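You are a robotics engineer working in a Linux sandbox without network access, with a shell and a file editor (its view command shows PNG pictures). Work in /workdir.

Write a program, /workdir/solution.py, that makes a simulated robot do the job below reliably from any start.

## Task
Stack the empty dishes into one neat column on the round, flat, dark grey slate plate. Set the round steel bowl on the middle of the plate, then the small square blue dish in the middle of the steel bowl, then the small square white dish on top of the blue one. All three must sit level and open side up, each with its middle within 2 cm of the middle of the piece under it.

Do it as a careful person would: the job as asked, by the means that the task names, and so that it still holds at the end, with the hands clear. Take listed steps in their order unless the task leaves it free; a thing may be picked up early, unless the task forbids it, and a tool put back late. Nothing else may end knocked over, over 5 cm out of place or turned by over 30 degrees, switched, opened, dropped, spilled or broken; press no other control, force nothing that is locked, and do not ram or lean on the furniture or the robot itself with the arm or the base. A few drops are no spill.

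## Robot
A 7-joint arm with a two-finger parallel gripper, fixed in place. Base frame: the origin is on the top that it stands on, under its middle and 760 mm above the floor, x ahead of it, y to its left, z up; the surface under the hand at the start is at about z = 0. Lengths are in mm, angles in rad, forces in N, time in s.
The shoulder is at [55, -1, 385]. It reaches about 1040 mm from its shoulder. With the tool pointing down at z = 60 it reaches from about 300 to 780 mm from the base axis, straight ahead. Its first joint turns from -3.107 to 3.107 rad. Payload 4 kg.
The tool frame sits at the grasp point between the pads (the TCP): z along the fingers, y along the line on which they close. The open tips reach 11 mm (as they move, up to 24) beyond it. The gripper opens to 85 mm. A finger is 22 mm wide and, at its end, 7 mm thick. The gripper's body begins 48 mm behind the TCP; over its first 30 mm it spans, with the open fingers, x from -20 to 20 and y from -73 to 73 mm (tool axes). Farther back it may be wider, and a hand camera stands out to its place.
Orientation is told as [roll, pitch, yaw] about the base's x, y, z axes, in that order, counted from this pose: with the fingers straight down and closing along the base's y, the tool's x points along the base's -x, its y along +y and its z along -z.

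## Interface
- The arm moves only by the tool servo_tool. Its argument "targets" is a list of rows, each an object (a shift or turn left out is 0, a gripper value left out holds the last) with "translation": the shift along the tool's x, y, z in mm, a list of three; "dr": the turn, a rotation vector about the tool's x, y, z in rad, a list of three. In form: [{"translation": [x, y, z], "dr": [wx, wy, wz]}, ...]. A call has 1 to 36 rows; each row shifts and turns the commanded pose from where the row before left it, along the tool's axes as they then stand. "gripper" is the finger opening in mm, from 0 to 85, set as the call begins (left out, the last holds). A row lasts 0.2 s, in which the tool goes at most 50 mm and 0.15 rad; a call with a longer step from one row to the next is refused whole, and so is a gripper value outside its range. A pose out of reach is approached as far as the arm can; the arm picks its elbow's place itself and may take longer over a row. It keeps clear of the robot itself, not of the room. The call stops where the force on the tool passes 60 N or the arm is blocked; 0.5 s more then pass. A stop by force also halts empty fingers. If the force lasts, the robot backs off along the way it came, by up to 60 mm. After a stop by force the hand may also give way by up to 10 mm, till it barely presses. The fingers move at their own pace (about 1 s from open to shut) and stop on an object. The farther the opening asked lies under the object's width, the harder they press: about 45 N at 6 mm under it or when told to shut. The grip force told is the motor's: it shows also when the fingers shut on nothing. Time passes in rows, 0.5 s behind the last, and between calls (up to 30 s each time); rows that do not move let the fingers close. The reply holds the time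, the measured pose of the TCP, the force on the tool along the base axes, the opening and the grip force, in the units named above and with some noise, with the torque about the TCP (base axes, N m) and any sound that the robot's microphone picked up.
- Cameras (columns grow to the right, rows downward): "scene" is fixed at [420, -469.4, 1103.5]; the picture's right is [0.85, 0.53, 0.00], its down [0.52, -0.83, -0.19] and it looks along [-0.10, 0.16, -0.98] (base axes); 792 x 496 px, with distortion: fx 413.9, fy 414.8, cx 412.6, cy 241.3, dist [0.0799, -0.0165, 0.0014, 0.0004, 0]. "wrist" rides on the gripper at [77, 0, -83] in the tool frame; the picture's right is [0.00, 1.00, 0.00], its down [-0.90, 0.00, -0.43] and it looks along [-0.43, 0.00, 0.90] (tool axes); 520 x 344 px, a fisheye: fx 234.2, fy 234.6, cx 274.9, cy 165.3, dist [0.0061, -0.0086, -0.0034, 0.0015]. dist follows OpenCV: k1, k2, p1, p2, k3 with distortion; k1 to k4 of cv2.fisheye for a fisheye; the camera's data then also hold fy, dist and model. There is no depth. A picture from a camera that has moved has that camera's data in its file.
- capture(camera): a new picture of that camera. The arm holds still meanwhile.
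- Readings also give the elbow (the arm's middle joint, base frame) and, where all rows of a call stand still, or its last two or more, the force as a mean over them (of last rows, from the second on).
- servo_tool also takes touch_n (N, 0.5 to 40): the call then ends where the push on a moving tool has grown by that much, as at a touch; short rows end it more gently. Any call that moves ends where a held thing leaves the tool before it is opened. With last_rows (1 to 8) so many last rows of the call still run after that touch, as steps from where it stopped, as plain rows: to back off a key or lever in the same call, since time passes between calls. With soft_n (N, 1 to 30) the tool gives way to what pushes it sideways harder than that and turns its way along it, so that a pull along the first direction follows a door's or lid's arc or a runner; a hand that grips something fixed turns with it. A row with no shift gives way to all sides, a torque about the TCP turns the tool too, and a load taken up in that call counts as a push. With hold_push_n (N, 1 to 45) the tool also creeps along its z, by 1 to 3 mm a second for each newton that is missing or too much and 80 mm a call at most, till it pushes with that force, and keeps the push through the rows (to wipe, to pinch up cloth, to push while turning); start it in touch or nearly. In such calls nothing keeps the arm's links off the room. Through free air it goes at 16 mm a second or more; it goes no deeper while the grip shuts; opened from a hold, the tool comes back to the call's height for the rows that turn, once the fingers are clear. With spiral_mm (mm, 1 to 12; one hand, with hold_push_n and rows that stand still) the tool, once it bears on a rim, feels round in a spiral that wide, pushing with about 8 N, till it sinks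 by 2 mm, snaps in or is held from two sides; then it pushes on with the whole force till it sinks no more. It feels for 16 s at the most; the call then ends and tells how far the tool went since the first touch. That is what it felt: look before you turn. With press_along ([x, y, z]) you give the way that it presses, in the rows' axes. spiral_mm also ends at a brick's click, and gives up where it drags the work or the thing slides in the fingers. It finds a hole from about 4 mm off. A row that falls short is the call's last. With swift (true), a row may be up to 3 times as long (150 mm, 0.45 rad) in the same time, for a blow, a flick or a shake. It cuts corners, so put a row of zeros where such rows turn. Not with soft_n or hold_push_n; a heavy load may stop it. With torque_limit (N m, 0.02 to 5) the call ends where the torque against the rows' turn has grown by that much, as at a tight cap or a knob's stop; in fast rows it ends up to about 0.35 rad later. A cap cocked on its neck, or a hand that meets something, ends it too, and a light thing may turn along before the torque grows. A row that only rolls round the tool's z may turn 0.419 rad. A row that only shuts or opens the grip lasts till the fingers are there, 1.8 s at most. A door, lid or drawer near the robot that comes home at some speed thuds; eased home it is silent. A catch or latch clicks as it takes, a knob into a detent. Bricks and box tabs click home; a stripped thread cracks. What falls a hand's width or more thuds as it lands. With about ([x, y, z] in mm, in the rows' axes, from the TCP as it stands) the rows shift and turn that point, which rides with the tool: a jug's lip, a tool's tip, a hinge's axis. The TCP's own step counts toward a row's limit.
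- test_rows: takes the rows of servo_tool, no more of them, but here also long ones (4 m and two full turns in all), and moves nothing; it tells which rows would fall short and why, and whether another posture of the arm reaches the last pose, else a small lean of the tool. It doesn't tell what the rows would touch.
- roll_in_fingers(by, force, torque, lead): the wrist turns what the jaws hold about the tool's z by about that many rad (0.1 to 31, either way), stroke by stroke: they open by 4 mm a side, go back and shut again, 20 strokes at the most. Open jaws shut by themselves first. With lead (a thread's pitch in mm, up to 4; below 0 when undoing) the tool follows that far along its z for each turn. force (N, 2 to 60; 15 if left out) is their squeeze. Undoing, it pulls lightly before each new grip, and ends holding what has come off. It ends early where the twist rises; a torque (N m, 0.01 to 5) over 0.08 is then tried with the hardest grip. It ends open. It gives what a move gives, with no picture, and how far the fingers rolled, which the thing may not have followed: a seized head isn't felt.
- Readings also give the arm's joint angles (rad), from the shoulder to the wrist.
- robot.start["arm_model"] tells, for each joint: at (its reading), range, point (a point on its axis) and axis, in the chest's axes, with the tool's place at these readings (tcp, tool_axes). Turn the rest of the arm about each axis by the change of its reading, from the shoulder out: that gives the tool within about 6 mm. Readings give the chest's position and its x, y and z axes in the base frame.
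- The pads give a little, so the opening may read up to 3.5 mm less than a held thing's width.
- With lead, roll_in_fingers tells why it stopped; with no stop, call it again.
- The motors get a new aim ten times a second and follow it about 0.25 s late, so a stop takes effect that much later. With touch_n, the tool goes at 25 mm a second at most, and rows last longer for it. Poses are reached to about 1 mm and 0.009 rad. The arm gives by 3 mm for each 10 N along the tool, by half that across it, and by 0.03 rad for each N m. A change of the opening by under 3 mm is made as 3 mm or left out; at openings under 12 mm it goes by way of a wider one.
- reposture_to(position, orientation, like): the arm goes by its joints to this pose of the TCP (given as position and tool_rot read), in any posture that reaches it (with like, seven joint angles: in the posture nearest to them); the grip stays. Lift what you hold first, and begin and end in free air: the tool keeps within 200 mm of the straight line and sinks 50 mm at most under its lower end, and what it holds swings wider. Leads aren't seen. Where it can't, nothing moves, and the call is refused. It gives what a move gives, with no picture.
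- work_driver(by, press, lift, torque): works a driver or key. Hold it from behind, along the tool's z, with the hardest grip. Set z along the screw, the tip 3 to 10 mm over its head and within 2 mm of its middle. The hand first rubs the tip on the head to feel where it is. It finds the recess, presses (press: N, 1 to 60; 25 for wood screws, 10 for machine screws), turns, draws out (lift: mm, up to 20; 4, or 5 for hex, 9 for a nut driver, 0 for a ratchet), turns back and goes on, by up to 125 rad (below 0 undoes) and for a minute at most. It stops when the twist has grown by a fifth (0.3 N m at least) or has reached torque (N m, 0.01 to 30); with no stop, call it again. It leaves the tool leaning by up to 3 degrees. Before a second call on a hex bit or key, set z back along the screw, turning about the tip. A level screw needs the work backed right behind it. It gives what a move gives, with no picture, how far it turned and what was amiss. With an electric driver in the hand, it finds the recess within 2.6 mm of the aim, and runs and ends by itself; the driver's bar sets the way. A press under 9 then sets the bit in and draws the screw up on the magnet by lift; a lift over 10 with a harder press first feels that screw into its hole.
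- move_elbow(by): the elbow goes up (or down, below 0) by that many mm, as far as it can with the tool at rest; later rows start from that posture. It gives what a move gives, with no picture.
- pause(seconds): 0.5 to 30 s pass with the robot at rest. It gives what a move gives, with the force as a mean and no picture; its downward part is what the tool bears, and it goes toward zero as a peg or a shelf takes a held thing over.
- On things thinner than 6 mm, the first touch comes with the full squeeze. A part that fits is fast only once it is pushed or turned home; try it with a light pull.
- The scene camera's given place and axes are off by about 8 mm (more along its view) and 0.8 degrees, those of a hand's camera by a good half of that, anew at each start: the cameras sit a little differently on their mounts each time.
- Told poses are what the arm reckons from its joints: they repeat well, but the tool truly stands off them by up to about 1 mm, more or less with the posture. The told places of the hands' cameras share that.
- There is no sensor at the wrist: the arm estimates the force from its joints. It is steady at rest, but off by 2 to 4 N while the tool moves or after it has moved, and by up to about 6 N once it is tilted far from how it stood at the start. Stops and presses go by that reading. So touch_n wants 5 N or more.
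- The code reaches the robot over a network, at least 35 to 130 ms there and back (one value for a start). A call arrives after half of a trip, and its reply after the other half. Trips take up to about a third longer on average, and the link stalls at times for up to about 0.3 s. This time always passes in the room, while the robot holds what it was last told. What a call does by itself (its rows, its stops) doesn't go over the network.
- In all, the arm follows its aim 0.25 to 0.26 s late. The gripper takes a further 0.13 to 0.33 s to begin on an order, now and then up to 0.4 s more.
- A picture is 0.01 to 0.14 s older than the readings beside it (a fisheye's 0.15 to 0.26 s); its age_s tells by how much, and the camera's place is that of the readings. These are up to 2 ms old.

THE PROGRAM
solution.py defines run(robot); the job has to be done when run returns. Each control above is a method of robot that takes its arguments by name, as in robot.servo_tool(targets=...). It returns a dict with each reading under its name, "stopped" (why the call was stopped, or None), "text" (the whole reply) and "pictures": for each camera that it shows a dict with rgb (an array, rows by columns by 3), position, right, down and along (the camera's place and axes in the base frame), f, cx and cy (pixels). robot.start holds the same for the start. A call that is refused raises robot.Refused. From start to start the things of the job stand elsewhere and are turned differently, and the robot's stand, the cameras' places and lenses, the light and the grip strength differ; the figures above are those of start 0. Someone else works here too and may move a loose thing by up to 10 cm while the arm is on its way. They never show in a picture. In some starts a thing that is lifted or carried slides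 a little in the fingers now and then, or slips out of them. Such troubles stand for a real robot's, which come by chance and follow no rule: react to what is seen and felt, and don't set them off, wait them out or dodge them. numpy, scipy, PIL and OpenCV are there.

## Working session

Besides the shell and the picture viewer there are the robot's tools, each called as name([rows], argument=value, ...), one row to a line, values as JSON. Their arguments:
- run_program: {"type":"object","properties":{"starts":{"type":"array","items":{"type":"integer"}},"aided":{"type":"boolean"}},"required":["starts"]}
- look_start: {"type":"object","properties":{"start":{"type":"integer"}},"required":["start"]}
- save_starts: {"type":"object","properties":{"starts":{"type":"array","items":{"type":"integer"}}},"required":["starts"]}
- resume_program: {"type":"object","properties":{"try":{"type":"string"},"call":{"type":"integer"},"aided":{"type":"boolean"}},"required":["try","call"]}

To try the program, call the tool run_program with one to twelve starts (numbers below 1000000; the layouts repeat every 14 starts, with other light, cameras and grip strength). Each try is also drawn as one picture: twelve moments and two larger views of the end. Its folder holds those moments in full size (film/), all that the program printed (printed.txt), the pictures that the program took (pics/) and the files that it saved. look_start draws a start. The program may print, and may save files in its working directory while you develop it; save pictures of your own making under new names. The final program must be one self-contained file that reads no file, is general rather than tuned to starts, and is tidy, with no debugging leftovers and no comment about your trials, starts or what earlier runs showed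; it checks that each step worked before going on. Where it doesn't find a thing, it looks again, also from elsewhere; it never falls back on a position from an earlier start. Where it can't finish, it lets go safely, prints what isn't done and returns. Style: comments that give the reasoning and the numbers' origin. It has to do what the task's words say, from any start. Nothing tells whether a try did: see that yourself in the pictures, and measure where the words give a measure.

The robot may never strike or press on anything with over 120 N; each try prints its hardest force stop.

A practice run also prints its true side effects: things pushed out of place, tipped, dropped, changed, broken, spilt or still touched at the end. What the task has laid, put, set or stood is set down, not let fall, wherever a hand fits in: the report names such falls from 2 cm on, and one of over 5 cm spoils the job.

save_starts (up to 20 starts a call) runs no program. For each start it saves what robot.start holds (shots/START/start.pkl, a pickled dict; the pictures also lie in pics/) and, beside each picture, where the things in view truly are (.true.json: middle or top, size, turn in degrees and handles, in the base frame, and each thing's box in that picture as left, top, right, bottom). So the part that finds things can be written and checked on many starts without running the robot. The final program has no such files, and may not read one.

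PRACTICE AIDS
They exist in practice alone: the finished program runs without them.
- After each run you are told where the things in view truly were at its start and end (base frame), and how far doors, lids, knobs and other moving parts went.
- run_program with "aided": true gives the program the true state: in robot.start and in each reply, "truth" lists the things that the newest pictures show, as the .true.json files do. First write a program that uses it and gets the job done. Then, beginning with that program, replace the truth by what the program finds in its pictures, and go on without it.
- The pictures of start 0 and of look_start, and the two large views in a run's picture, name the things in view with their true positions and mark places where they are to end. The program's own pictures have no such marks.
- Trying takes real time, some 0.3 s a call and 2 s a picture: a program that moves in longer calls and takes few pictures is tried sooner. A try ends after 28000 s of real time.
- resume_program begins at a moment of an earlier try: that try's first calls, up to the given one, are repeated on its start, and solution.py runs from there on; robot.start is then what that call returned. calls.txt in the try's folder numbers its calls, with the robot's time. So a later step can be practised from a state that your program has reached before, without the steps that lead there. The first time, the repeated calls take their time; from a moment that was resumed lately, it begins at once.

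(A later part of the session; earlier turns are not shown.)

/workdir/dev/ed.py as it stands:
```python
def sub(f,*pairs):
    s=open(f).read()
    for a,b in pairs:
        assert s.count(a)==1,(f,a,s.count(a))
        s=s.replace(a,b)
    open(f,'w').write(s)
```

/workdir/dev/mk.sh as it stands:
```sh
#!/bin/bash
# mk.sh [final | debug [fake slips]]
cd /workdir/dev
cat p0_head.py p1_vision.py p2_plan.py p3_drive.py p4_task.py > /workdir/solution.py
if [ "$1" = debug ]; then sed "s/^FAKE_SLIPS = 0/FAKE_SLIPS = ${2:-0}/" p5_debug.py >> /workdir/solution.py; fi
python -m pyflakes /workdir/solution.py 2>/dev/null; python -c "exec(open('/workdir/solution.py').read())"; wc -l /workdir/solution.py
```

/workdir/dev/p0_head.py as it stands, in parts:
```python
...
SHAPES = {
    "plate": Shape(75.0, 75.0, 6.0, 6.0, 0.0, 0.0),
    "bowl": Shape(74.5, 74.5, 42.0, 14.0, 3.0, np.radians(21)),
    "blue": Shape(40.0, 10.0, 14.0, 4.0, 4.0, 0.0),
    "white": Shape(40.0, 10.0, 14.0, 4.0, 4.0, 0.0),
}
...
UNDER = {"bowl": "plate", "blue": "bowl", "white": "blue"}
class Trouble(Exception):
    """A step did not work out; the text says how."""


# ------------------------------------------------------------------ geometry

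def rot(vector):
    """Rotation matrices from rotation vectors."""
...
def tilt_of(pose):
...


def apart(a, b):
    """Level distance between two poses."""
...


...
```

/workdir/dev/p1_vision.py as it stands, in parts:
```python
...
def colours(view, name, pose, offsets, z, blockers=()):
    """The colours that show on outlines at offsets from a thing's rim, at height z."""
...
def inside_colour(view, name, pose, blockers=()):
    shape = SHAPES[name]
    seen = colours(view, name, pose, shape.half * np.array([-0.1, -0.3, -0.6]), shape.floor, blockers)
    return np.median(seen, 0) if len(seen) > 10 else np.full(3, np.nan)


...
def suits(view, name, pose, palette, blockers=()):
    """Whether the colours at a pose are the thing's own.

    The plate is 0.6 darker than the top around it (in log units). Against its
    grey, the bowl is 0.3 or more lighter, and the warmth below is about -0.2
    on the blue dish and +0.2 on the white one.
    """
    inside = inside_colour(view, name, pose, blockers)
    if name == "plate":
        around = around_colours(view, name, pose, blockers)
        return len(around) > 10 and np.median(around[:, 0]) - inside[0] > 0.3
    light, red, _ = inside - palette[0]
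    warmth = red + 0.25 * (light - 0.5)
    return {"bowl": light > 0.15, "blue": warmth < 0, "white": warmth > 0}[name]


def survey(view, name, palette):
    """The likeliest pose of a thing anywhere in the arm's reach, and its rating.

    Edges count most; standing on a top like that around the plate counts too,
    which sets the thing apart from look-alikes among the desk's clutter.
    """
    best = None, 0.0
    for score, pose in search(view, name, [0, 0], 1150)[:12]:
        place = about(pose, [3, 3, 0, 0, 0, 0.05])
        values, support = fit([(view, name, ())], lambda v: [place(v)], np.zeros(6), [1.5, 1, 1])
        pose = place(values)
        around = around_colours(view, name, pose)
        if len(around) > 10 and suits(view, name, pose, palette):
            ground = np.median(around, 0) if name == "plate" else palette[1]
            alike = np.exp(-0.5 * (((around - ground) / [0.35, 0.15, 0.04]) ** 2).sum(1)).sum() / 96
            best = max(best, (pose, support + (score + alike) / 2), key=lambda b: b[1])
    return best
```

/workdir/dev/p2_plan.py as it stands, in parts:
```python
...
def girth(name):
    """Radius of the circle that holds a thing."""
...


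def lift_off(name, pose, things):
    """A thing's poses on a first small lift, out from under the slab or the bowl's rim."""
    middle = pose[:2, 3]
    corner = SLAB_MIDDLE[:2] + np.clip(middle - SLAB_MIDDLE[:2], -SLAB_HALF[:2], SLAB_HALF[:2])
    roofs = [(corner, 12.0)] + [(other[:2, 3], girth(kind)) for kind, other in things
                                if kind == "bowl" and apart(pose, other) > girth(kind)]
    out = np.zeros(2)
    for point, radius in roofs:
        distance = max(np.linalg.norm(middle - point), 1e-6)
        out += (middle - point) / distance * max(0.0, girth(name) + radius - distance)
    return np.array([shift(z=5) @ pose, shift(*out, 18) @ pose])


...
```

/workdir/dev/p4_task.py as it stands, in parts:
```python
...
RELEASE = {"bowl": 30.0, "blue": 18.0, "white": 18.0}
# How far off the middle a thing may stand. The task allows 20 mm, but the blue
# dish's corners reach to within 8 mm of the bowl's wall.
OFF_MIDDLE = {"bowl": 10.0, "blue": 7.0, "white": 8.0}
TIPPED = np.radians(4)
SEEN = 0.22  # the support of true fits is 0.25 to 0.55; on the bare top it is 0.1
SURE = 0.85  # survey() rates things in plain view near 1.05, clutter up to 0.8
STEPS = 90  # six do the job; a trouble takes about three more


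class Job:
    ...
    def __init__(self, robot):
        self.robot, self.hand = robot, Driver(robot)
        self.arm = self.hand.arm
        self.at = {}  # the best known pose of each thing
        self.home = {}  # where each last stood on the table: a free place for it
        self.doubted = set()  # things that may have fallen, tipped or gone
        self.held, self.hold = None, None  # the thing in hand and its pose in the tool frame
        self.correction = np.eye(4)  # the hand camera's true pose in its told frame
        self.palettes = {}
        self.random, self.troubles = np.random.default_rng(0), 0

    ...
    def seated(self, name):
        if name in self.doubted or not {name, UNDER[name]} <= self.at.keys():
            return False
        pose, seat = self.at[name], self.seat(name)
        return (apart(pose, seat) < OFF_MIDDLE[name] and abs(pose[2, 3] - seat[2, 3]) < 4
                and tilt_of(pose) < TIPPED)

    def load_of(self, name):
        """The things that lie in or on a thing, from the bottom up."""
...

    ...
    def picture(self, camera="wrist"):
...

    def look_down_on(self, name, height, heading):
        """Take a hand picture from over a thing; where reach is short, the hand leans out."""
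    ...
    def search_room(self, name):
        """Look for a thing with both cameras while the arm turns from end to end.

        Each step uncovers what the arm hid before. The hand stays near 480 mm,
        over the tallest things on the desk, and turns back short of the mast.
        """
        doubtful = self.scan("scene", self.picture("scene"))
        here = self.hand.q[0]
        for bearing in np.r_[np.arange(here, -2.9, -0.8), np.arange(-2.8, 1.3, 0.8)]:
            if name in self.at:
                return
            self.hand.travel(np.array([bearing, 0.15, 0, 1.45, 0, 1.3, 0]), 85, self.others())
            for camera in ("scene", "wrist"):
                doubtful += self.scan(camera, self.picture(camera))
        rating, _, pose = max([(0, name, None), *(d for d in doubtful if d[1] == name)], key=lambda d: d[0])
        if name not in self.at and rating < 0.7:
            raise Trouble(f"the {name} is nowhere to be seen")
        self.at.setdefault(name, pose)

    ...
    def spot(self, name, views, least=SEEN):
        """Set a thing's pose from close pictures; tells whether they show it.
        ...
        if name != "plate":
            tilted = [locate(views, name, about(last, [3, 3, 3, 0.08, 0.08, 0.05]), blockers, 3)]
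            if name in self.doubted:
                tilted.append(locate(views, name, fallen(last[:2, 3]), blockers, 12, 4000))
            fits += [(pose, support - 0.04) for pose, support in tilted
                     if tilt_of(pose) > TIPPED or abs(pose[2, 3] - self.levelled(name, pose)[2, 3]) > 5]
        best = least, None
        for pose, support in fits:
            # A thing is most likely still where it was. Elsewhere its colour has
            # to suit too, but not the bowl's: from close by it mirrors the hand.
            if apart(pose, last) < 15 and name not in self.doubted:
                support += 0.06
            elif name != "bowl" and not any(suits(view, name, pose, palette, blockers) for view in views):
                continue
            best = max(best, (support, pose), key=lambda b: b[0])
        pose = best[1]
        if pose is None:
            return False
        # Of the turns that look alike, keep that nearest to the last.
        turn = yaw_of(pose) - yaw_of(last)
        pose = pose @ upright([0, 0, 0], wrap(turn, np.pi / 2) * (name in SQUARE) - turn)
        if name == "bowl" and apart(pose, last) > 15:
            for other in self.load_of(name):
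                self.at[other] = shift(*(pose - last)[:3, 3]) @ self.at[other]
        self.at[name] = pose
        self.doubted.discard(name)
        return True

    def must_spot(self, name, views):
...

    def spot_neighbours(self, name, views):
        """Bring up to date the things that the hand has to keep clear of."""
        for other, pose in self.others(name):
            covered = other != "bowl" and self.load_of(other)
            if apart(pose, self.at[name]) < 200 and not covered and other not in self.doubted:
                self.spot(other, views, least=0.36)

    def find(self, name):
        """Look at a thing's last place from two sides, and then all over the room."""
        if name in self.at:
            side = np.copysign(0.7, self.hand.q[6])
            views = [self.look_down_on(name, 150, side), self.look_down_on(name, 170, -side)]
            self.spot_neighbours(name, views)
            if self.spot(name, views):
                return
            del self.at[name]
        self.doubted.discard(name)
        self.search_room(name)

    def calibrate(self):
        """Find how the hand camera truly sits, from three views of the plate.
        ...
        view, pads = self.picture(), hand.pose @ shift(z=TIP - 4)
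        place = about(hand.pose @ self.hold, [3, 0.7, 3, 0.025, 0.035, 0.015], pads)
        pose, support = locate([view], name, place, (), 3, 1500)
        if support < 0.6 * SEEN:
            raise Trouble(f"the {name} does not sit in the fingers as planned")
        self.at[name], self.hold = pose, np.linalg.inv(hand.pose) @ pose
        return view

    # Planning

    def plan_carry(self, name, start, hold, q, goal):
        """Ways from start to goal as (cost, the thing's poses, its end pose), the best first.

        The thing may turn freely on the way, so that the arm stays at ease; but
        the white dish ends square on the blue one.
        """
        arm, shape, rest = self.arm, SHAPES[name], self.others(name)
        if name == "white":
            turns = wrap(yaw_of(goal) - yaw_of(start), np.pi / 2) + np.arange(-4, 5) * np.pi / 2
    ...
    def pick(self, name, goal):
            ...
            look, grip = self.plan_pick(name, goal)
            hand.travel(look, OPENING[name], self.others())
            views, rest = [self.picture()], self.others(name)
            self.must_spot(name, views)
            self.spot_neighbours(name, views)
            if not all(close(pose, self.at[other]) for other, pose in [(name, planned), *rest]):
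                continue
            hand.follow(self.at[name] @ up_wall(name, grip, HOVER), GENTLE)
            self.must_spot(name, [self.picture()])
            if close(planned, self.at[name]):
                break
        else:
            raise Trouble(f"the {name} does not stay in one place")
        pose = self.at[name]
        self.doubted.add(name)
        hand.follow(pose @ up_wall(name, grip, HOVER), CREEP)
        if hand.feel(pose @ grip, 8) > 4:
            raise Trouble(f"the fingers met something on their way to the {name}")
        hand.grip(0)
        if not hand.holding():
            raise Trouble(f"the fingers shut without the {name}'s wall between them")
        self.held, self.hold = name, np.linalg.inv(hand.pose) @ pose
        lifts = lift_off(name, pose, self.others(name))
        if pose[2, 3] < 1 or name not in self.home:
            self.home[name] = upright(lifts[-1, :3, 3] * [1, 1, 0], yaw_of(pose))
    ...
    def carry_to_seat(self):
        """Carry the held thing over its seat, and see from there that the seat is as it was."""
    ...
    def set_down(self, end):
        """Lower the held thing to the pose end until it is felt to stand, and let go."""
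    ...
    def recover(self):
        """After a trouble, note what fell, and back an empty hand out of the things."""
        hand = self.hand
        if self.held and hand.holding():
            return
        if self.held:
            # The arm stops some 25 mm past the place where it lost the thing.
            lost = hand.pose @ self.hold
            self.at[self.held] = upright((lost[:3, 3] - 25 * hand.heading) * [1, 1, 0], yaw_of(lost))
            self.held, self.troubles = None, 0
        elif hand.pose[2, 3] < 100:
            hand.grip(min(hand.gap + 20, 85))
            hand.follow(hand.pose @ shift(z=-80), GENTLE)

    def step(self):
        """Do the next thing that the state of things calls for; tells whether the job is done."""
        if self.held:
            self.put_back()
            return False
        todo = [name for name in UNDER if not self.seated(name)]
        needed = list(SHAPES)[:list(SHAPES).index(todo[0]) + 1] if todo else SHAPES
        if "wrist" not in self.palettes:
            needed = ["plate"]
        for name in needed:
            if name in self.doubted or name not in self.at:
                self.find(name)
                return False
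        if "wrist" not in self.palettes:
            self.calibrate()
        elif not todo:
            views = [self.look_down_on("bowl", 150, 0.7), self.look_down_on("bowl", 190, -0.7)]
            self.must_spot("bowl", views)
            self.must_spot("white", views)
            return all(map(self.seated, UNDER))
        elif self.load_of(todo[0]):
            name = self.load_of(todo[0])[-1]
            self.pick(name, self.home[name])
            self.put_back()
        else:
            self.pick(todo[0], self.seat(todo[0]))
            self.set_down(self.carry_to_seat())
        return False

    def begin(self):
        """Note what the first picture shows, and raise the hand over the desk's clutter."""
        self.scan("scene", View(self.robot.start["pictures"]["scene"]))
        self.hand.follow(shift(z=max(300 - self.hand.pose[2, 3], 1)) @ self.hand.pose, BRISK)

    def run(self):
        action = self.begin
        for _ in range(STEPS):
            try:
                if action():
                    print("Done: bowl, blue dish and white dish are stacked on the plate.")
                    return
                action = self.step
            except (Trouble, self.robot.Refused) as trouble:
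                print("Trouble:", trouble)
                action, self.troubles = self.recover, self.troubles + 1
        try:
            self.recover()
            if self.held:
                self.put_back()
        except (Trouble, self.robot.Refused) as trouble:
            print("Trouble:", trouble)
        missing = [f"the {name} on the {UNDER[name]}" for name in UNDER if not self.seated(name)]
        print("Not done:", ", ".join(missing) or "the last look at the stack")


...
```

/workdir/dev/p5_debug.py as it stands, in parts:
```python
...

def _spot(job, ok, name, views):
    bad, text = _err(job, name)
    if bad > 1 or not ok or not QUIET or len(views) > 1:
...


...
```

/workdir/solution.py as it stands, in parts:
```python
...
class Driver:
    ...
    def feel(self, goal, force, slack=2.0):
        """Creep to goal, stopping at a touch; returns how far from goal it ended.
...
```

```bash
cd /workdir/dev; python - <<'E'
from ed import sub
sub('p0_head.py',('''    """A step did not work out; the text says how."""
''','''    """A step did not work out; the text says how."""


class Lost(Trouble):
    """A thing is nowhere to be seen, so that trying again is of no use."""
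'''))
sub('p1_vision.py',
('''    """Whether the colours at a pose are the thing's own.
''','''    """Whether the colours at a pose, as far as they show, are the thing's own.
'''),
('''    seen = colours(view, name, pose, shape.half * np.array([-0.1, -0.3, -0.6]), shape.floor, blockers)
    return np.median(seen, 0) if len(seen) > 10 else np.full(3, np.nan)
''','''    seen = colours(view, name, pose, shape.half * np.array([-0.1, -0.3, -0.6]), shape.floor, blockers)
    return np.median(seen, 0) if len(seen) > 10 else None
'''),
('''    inside = inside_colour(view, name, pose, blockers)
    if name == "plate":
''','''    inside = inside_colour(view, name, pose, blockers)
    if inside is None:
        return True
    if name == "plate":
'''),
('''        if len(around) > 10 and suits(view, name, pose, palette):
''','''        if len(around) > 30 and suits(view, name, pose, palette):
'''))
sub('p2_plan.py',("[(other[:2, 3], girth(kind)) for kind, other in things","[(other[:2, 3], girth(kind) + 5) for kind, other in things"))
sub('p4_task.py',
('''# How far off the middle a thing may stand. The task allows 20 mm, but the blue
# dish's corners reach to within 8 mm of the bowl's wall.
OFF_MIDDLE = {"bowl": 10.0, "blue": 7.0, "white": 8.0}
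TIPPED = np.radians(4)
''','''OFF_MIDDLE = 10.0  # half of what the task allows; the rest is for errors of sight
TIPPED = np.radians(4)  # about the least tilt that pictures tell
'''),
("STEPS = 90  # six do the job; a trouble takes about three more\n","STEPS = 90  # six do the job; a trouble takes about three more\nPATIENCE = 8  # troubles in a row, with nothing changed, before giving up\n"),
("        self.held, self.hold = None, None  #","        self.dropped = set()  # things that fell, and have not been set down since\n        self.held, self.hold = None, None  #"),
("if name in self.doubted or not {name, UNDER[name]}","if name in self.doubted | self.dropped or not {name, UNDER[name]}"),
("OFF_MIDDLE[name]","OFF_MIDDLE"),
('raise Trouble(f"the {name} is nowhere to be seen")','raise Lost(f"the {name} is nowhere to be seen")'),
("""            # A thing is most likely still where it was. Elsewhere its colour has
            # to suit too, but not the bowl's: from close by it mirrors the hand.
            if apart(pose, last) < 15 and name not in self.doubted:
                support += 0.06
            elif name != "bowl" and not any(suits(view, name, pose, palette, blockers) for view in views):
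                continue
            best = max(best, (support, pose), key=lambda b: b[0])
""","""            # A thing is most likely still where it was. Colour tells the dishes
            # apart; it says little of the bowl, which from close by mirrors the hand.
            stayed = apart(pose, last) < 15 and name not in self.doubted
            if (name == "bowl" or name == "plate" and stayed
                    or all(suits(view, name, pose, palette, blockers) for view in views)):
                best = max(best, (support + 0.06 * stayed, pose), key=lambda b: b[0])
"""),
("""            self.spot_neighbours(name, views)
            if self.spot(name, views):
                return
            del self.at[name]
        self.doubted.discard(name)
        self.search_room(name)
""","""            if self.spot(name, views) or self.load_of(name):
                self.doubted.discard(name)
                self.spot_neighbours(name, views)
                return
            del self.at[name]
        self.doubted.discard(name)
        self.search_room(name)
"""),
("if hand.feel(pose @ grip, 8) > 4:","if hand.feel(pose @ grip, 8) > 8:"),
("""        self.must_spot(name, [self.picture()])
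        if tilt_of(self.at[name]) > TIPPED:
            self.doubted.add(name)
""","""        self.must_spot(name, [self.picture()])
"""),
("""        self.doubted.discard(name)
        rise =""","""        self.doubted.discard(name)
        self.dropped.discard(name)
        rise ="""),
("""            self.held, self.troubles = None, 0
""","""            self.dropped.add(self.held)
            self.held, self.troubles = None, 0
"""),
("""        needed = list(SHAPES)[:list(SHAPES).index(todo[0]) + 1] if todo else SHAPES
        if "wrist" not in self.palettes:
            needed = ["plate"]
        for name in needed:
            if name in self.doubted or name not in self.at:
                self.find(name)
                return False
        if "wrist" not in self.palettes:
            self.calibrate()
        elif not todo:
            views = [self.look_down_on("bowl", 150, 0.7), self.look_down_on("bowl", 190, -0.7)]
            self.must_spot("bowl", views)
            self.must_spot("white", views)
            return all(map(self.seated, UNDER))
""","""        needed = ["plate", *todo[:1]] if "wrist" in self.palettes else ["plate"]
        # Doubts are cleared from the top down, since the upper thing hides the lower.
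        unsure = [name for name in reversed(SHAPES) if name in self.doubted]
        unsure += [name for name in needed if name not in self.at]
        if unsure:
            self.find(unsure[0])
        elif "wrist" not in self.palettes:
            self.calibrate()
        elif not todo:
            return self.check_stack()
"""),
("""            self.set_down(self.carry_to_seat())
        return False
""","""            self.set_down(self.carry_to_seat())
            # One slanted picture is not enough to have a thing taken up again.
            if self.seated(todo[0]):
                self.troubles = 0
            else:
                self.doubted.add(todo[0])
        return False
"""),
("""    # Planning

""",'''    def check_stack(self):
        """Whether the finished stack is right, seen from two sides.

        The bowl is as wide as the plate, which shows only if it sticks out; the
        blue dish is judged by the white one's height and level.
        """
        side = np.copysign(0.7, self.hand.q[6])
        views = [self.look_down_on("bowl", 150, side), self.look_down_on("bowl", 190, -side)]
        self.must_spot("bowl", views)
        self.must_spot("white", views)
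        self.spot("plate", views, CLEARLY_SEEN)
        return all(map(self.seated, UNDER))

    # Planning

'''),
("least=0.36)","CLEARLY_SEEN)"),
("SURE = 0.85","CLEARLY_SEEN = 0.36  # asked of things seen in passing\nSURE = 0.85"),
("""                action, self.troubles = self.recover, self.troubles + 1
""","""                action, self.troubles = self.recover, self.troubles + 1
                if isinstance(trouble, Lost) or self.troubles > PATIENCE:
                    break
"""),
)
sub('p5_debug.py',("def _spot(job, ok, name, views):","def _spot(job, ok, name, views, *_):"))
E
./mk.sh final; cp ../solution.py /tmp/final_a.py
```

```text
1278 /workdir/solution.py
```

run_program(starts=[100,101,102])

```text
start 100: the program ran to its end; ended at 132 s after 82 calls; force stops 0; side effects: none; picture: runs/017_start100/film.png
truly, at the start (base frame, mm): steel parts dish middle [639.0, -552.0, 21.0], turned -111.0 degrees; slate candle plate middle [468.0, -400.0, 3.0], turned -83.0 degrees; nozzle dish middle [141.0, -243.0, 7.0], turned 173.0 degrees; parts dish top [639.0, -552.0, 14.0], turned -111.0 degrees; pin dish middle [339.0, -266.0, 7.0], turned 36.0 degrees
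truly, at the end (base frame, mm): steel parts dish middle [468.0, -402.0, 27.0], turned -126.0 degrees; slate candle plate middle [468.0, -400.0, 3.0], turned -83.0 degrees; nozzle dish middle [468.0, -402.0, 27.0], turned -156.0 degrees; parts dish top [468.0, -402.0, 20.0], turned -126.0 degrees; pin dish middle [466.0, -404.0, 41.0], turned 24.0 degrees; kraft notebook middle [278.0, -636.0, 4.0], turned 52.0 degrees; gift voucher middle [344.0, -756.0, 1.0], its own corners [[371.0, -735.0, 2.0], [332.0, -720.0, 1.0], [315.0, -769.0, 1.0], [358.0, -800.0, 1.0]], 100% lying open; gift voucher middle [349.0, -758.0, 0.0], its own corners [[375.0, -736.0, 1.0], [335.0, -722.0, 1.0], [320.0, -772.0, 0.0], [368.0, -803.0, 1.0]], 100% lying open
truly, parts that move: torch button slides from 0 (shut) to 2 (open) mm: -0 at the start, -0 to -0 on the way, -0 at the end; kitchen scale tare button slides from 0 (shut) to 2 (open) mm: -0 at the start, -0 to -0 on the way, -0 at the end; dial turns from 0 (shut) to 355 (open) degrees: 0 at the start, 0 to 0 on the way, 0 at the end; ultrasonic bath timer knob turns from 0 (shut) to 270 (open) degrees: 0 at the start, 0 to 0 on the way, 0 at the end; top desk drawer unit drawer slides from 0 (shut) to 455 (open) mm: 0 at the start, 0 to 0 on the way, 0 at the end; spark wheel turns from 0 (shut) to 360 (open) degrees: 0 at the start, 0 to 0 on the way, 0 at the end; spark wheel turns from 0 (shut) to 360 (open) degrees: 0 at the start, 0 to 0 on the way, 0 at the end; spark wheel turns from 0 (shut) to 360 (open) degrees: 0 at the start, 0 to 0 on the way, 0 at the end
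Done: bowl, blue dish and white dish are stacked on the plate.

start 101: the program ran to its end; ended at 168 s after 94 calls; force stops 0; side effects: none; picture: runs/017_start101/film.png
truly, at the start (base frame, mm): steel parts dish middle [123.0, -175.0, 21.0], turned -130.0 degrees; slate candle plate middle [256.0, -372.0, 3.0], turned -33.0 degrees; nozzle dish middle [601.0, -512.0, 7.0], turned -83.0 degrees; parts dish top [123.0, -175.0, 14.0], turned -130.0 degrees; pin dish middle [434.0, -597.0, 7.0], turned -94.0 degrees
truly, at the end (base frame, mm): steel parts dish middle [255.0, -372.0, 27.0], turned -86.0 degrees; slate candle plate middle [256.0, -372.0, 3.0], turned -33.0 degrees; nozzle dish middle [255.0, -372.0, 27.0], turned -115.0 degrees; parts dish top [255.0, -372.0, 20.0], turned -86.0 degrees; pin dish middle [253.0, -371.0, 41.0], turned -116.0 degrees; kraft notebook middle [429.0, -71.0, 4.0], turned -128.0 degrees
truly, parts that move: ring box lid turns from 0 (shut) to 100 (open) degrees: -0 at the start, -0 to -0 on the way, -0 at the end; kitchen scale tare button slides from 0 (shut) to 2 (open) mm: -0 at the start, -0 to -0 on the way, -0 at the end; dial turns from 0 (shut) to 355 (open) degrees: 0 at the start, 0 to 0 on the way, 0 at the end; ultrasonic bath timer knob turns from 0 (shut) to 270 (open) degrees: 0 at the start, 0 to 0 on the way, 0 at the end; ultrasonic bath power button slides from 0 (shut) to 2 (open) mm: -0 at the start, -0 to -0 on the way, -0 at the end
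Done: bowl, blue dish and white dish are stacked on the plate.

start 102: the program ran to its end; ended at 172 s after 89 calls; force stops 0; side effects: none; picture: runs/017_start102/film.png
truly, at the start (base frame, mm): steel parts dish middle [-233.0, 108.0, 21.0], turned 56.0 degrees; slate candle plate middle [296.0, -78.0, 3.0], turned 79.0 degrees; nozzle dish middle [465.0, 89.0, 7.0], turned 82.0 degrees; parts dish top [-233.0, 108.0, 14.0], turned 56.0 degrees; pin dish middle [582.0, 60.0, 7.0], turned 92.0 degrees; bath lid middle [390.0, 547.0, 196.0], turned 0.0 degrees; dial middle [300.0, 390.0, 48.0], turned to 0.0 degrees (shut 0.0, open 355.0); kitchen timer middle [300.0, 390.0, 17.0], turned 0.0 degrees; ultrasonic bath timer knob middle [424.0, 451.0, 32.0], turned to 0.0 degrees (shut 0.0, open 270.0); ultrasonic bath middle [390.0, 547.0, 90.0], turned 0.0 degrees; kitchen scale middle [470.0, 290.0, 9.0], turned 0.0 degrees; push pin middle [220.0, 438.0, 4.0], turned 0.0 degrees; pocket lighter middle [175.0, 370.0, 7.0], turned 78.0 degrees; push pin middle [220.0, 478.0, 4.0], turned 0.0 degrees; push pin middle [180.0, 442.0, 4.0], turned 0.0 degrees; kitchen scale tare button middle [525.0, 204.0, 19.0], slid to -0.0 (shut 0.0, open 2.0)
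truly, at the end (base frame, mm): steel parts dish middle [296.0, -78.0, 27.0], turned -170.0 degrees; slate candle plate middle [296.0, -78.0, 3.0], turned 79.0 degrees; nozzle dish middle [295.0, -79.0, 27.0], turned 53.0 degrees; parts dish top [296.0, -78.0, 20.0], turned -170.0 degrees; pin dish middle [294.0, -78.0, 41.0], turned 50.0 degrees; kitchen scale tare button middle [525.0, 204.0, 19.0], slid to -0.0 (shut 0.0, open 2.0); kitchen scale middle [470.0, 290.0, 9.0], turned 0.0 degrees
truly, parts that move: dial turns from 0 (shut) to 355 (open) degrees: 0 at the start, 0 to 0 on the way, 0 at the end; ultrasonic bath timer knob turns from 0 (shut) to 270 (open) degrees: 0 at the start, 0 to 0 on the way, 0 at the end; kitchen scale tare button slides from 0 (shut) to 2 (open) mm: -0 at the start, -0 to -0 on the way, -0 at the end; torch button slides from 0 (shut) to 2 (open) mm: -0 at the start, -0 to -0 on the way, -0 at the end; ultrasonic bath power button slides from 0 (shut) to 2 (open) mm: -0 at the start, -0 to -0 on the way, -0 at the end; desk fan speed dial turns from 0 (shut) to 120 (open) degrees: 0 at the start, 0 to 0 on the way, 0 at the end; desk fan vanes turns from 0 (shut) to 180 (open) degrees: 0 at the start, 0 to 0 on the way, 0 at the end
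Done: bowl, blue dish and white dish are stacked on the plate.
```

```bash
cd /workdir/dev; ./mk.sh debug
```

```text
1376 /workdir/solution.py
```

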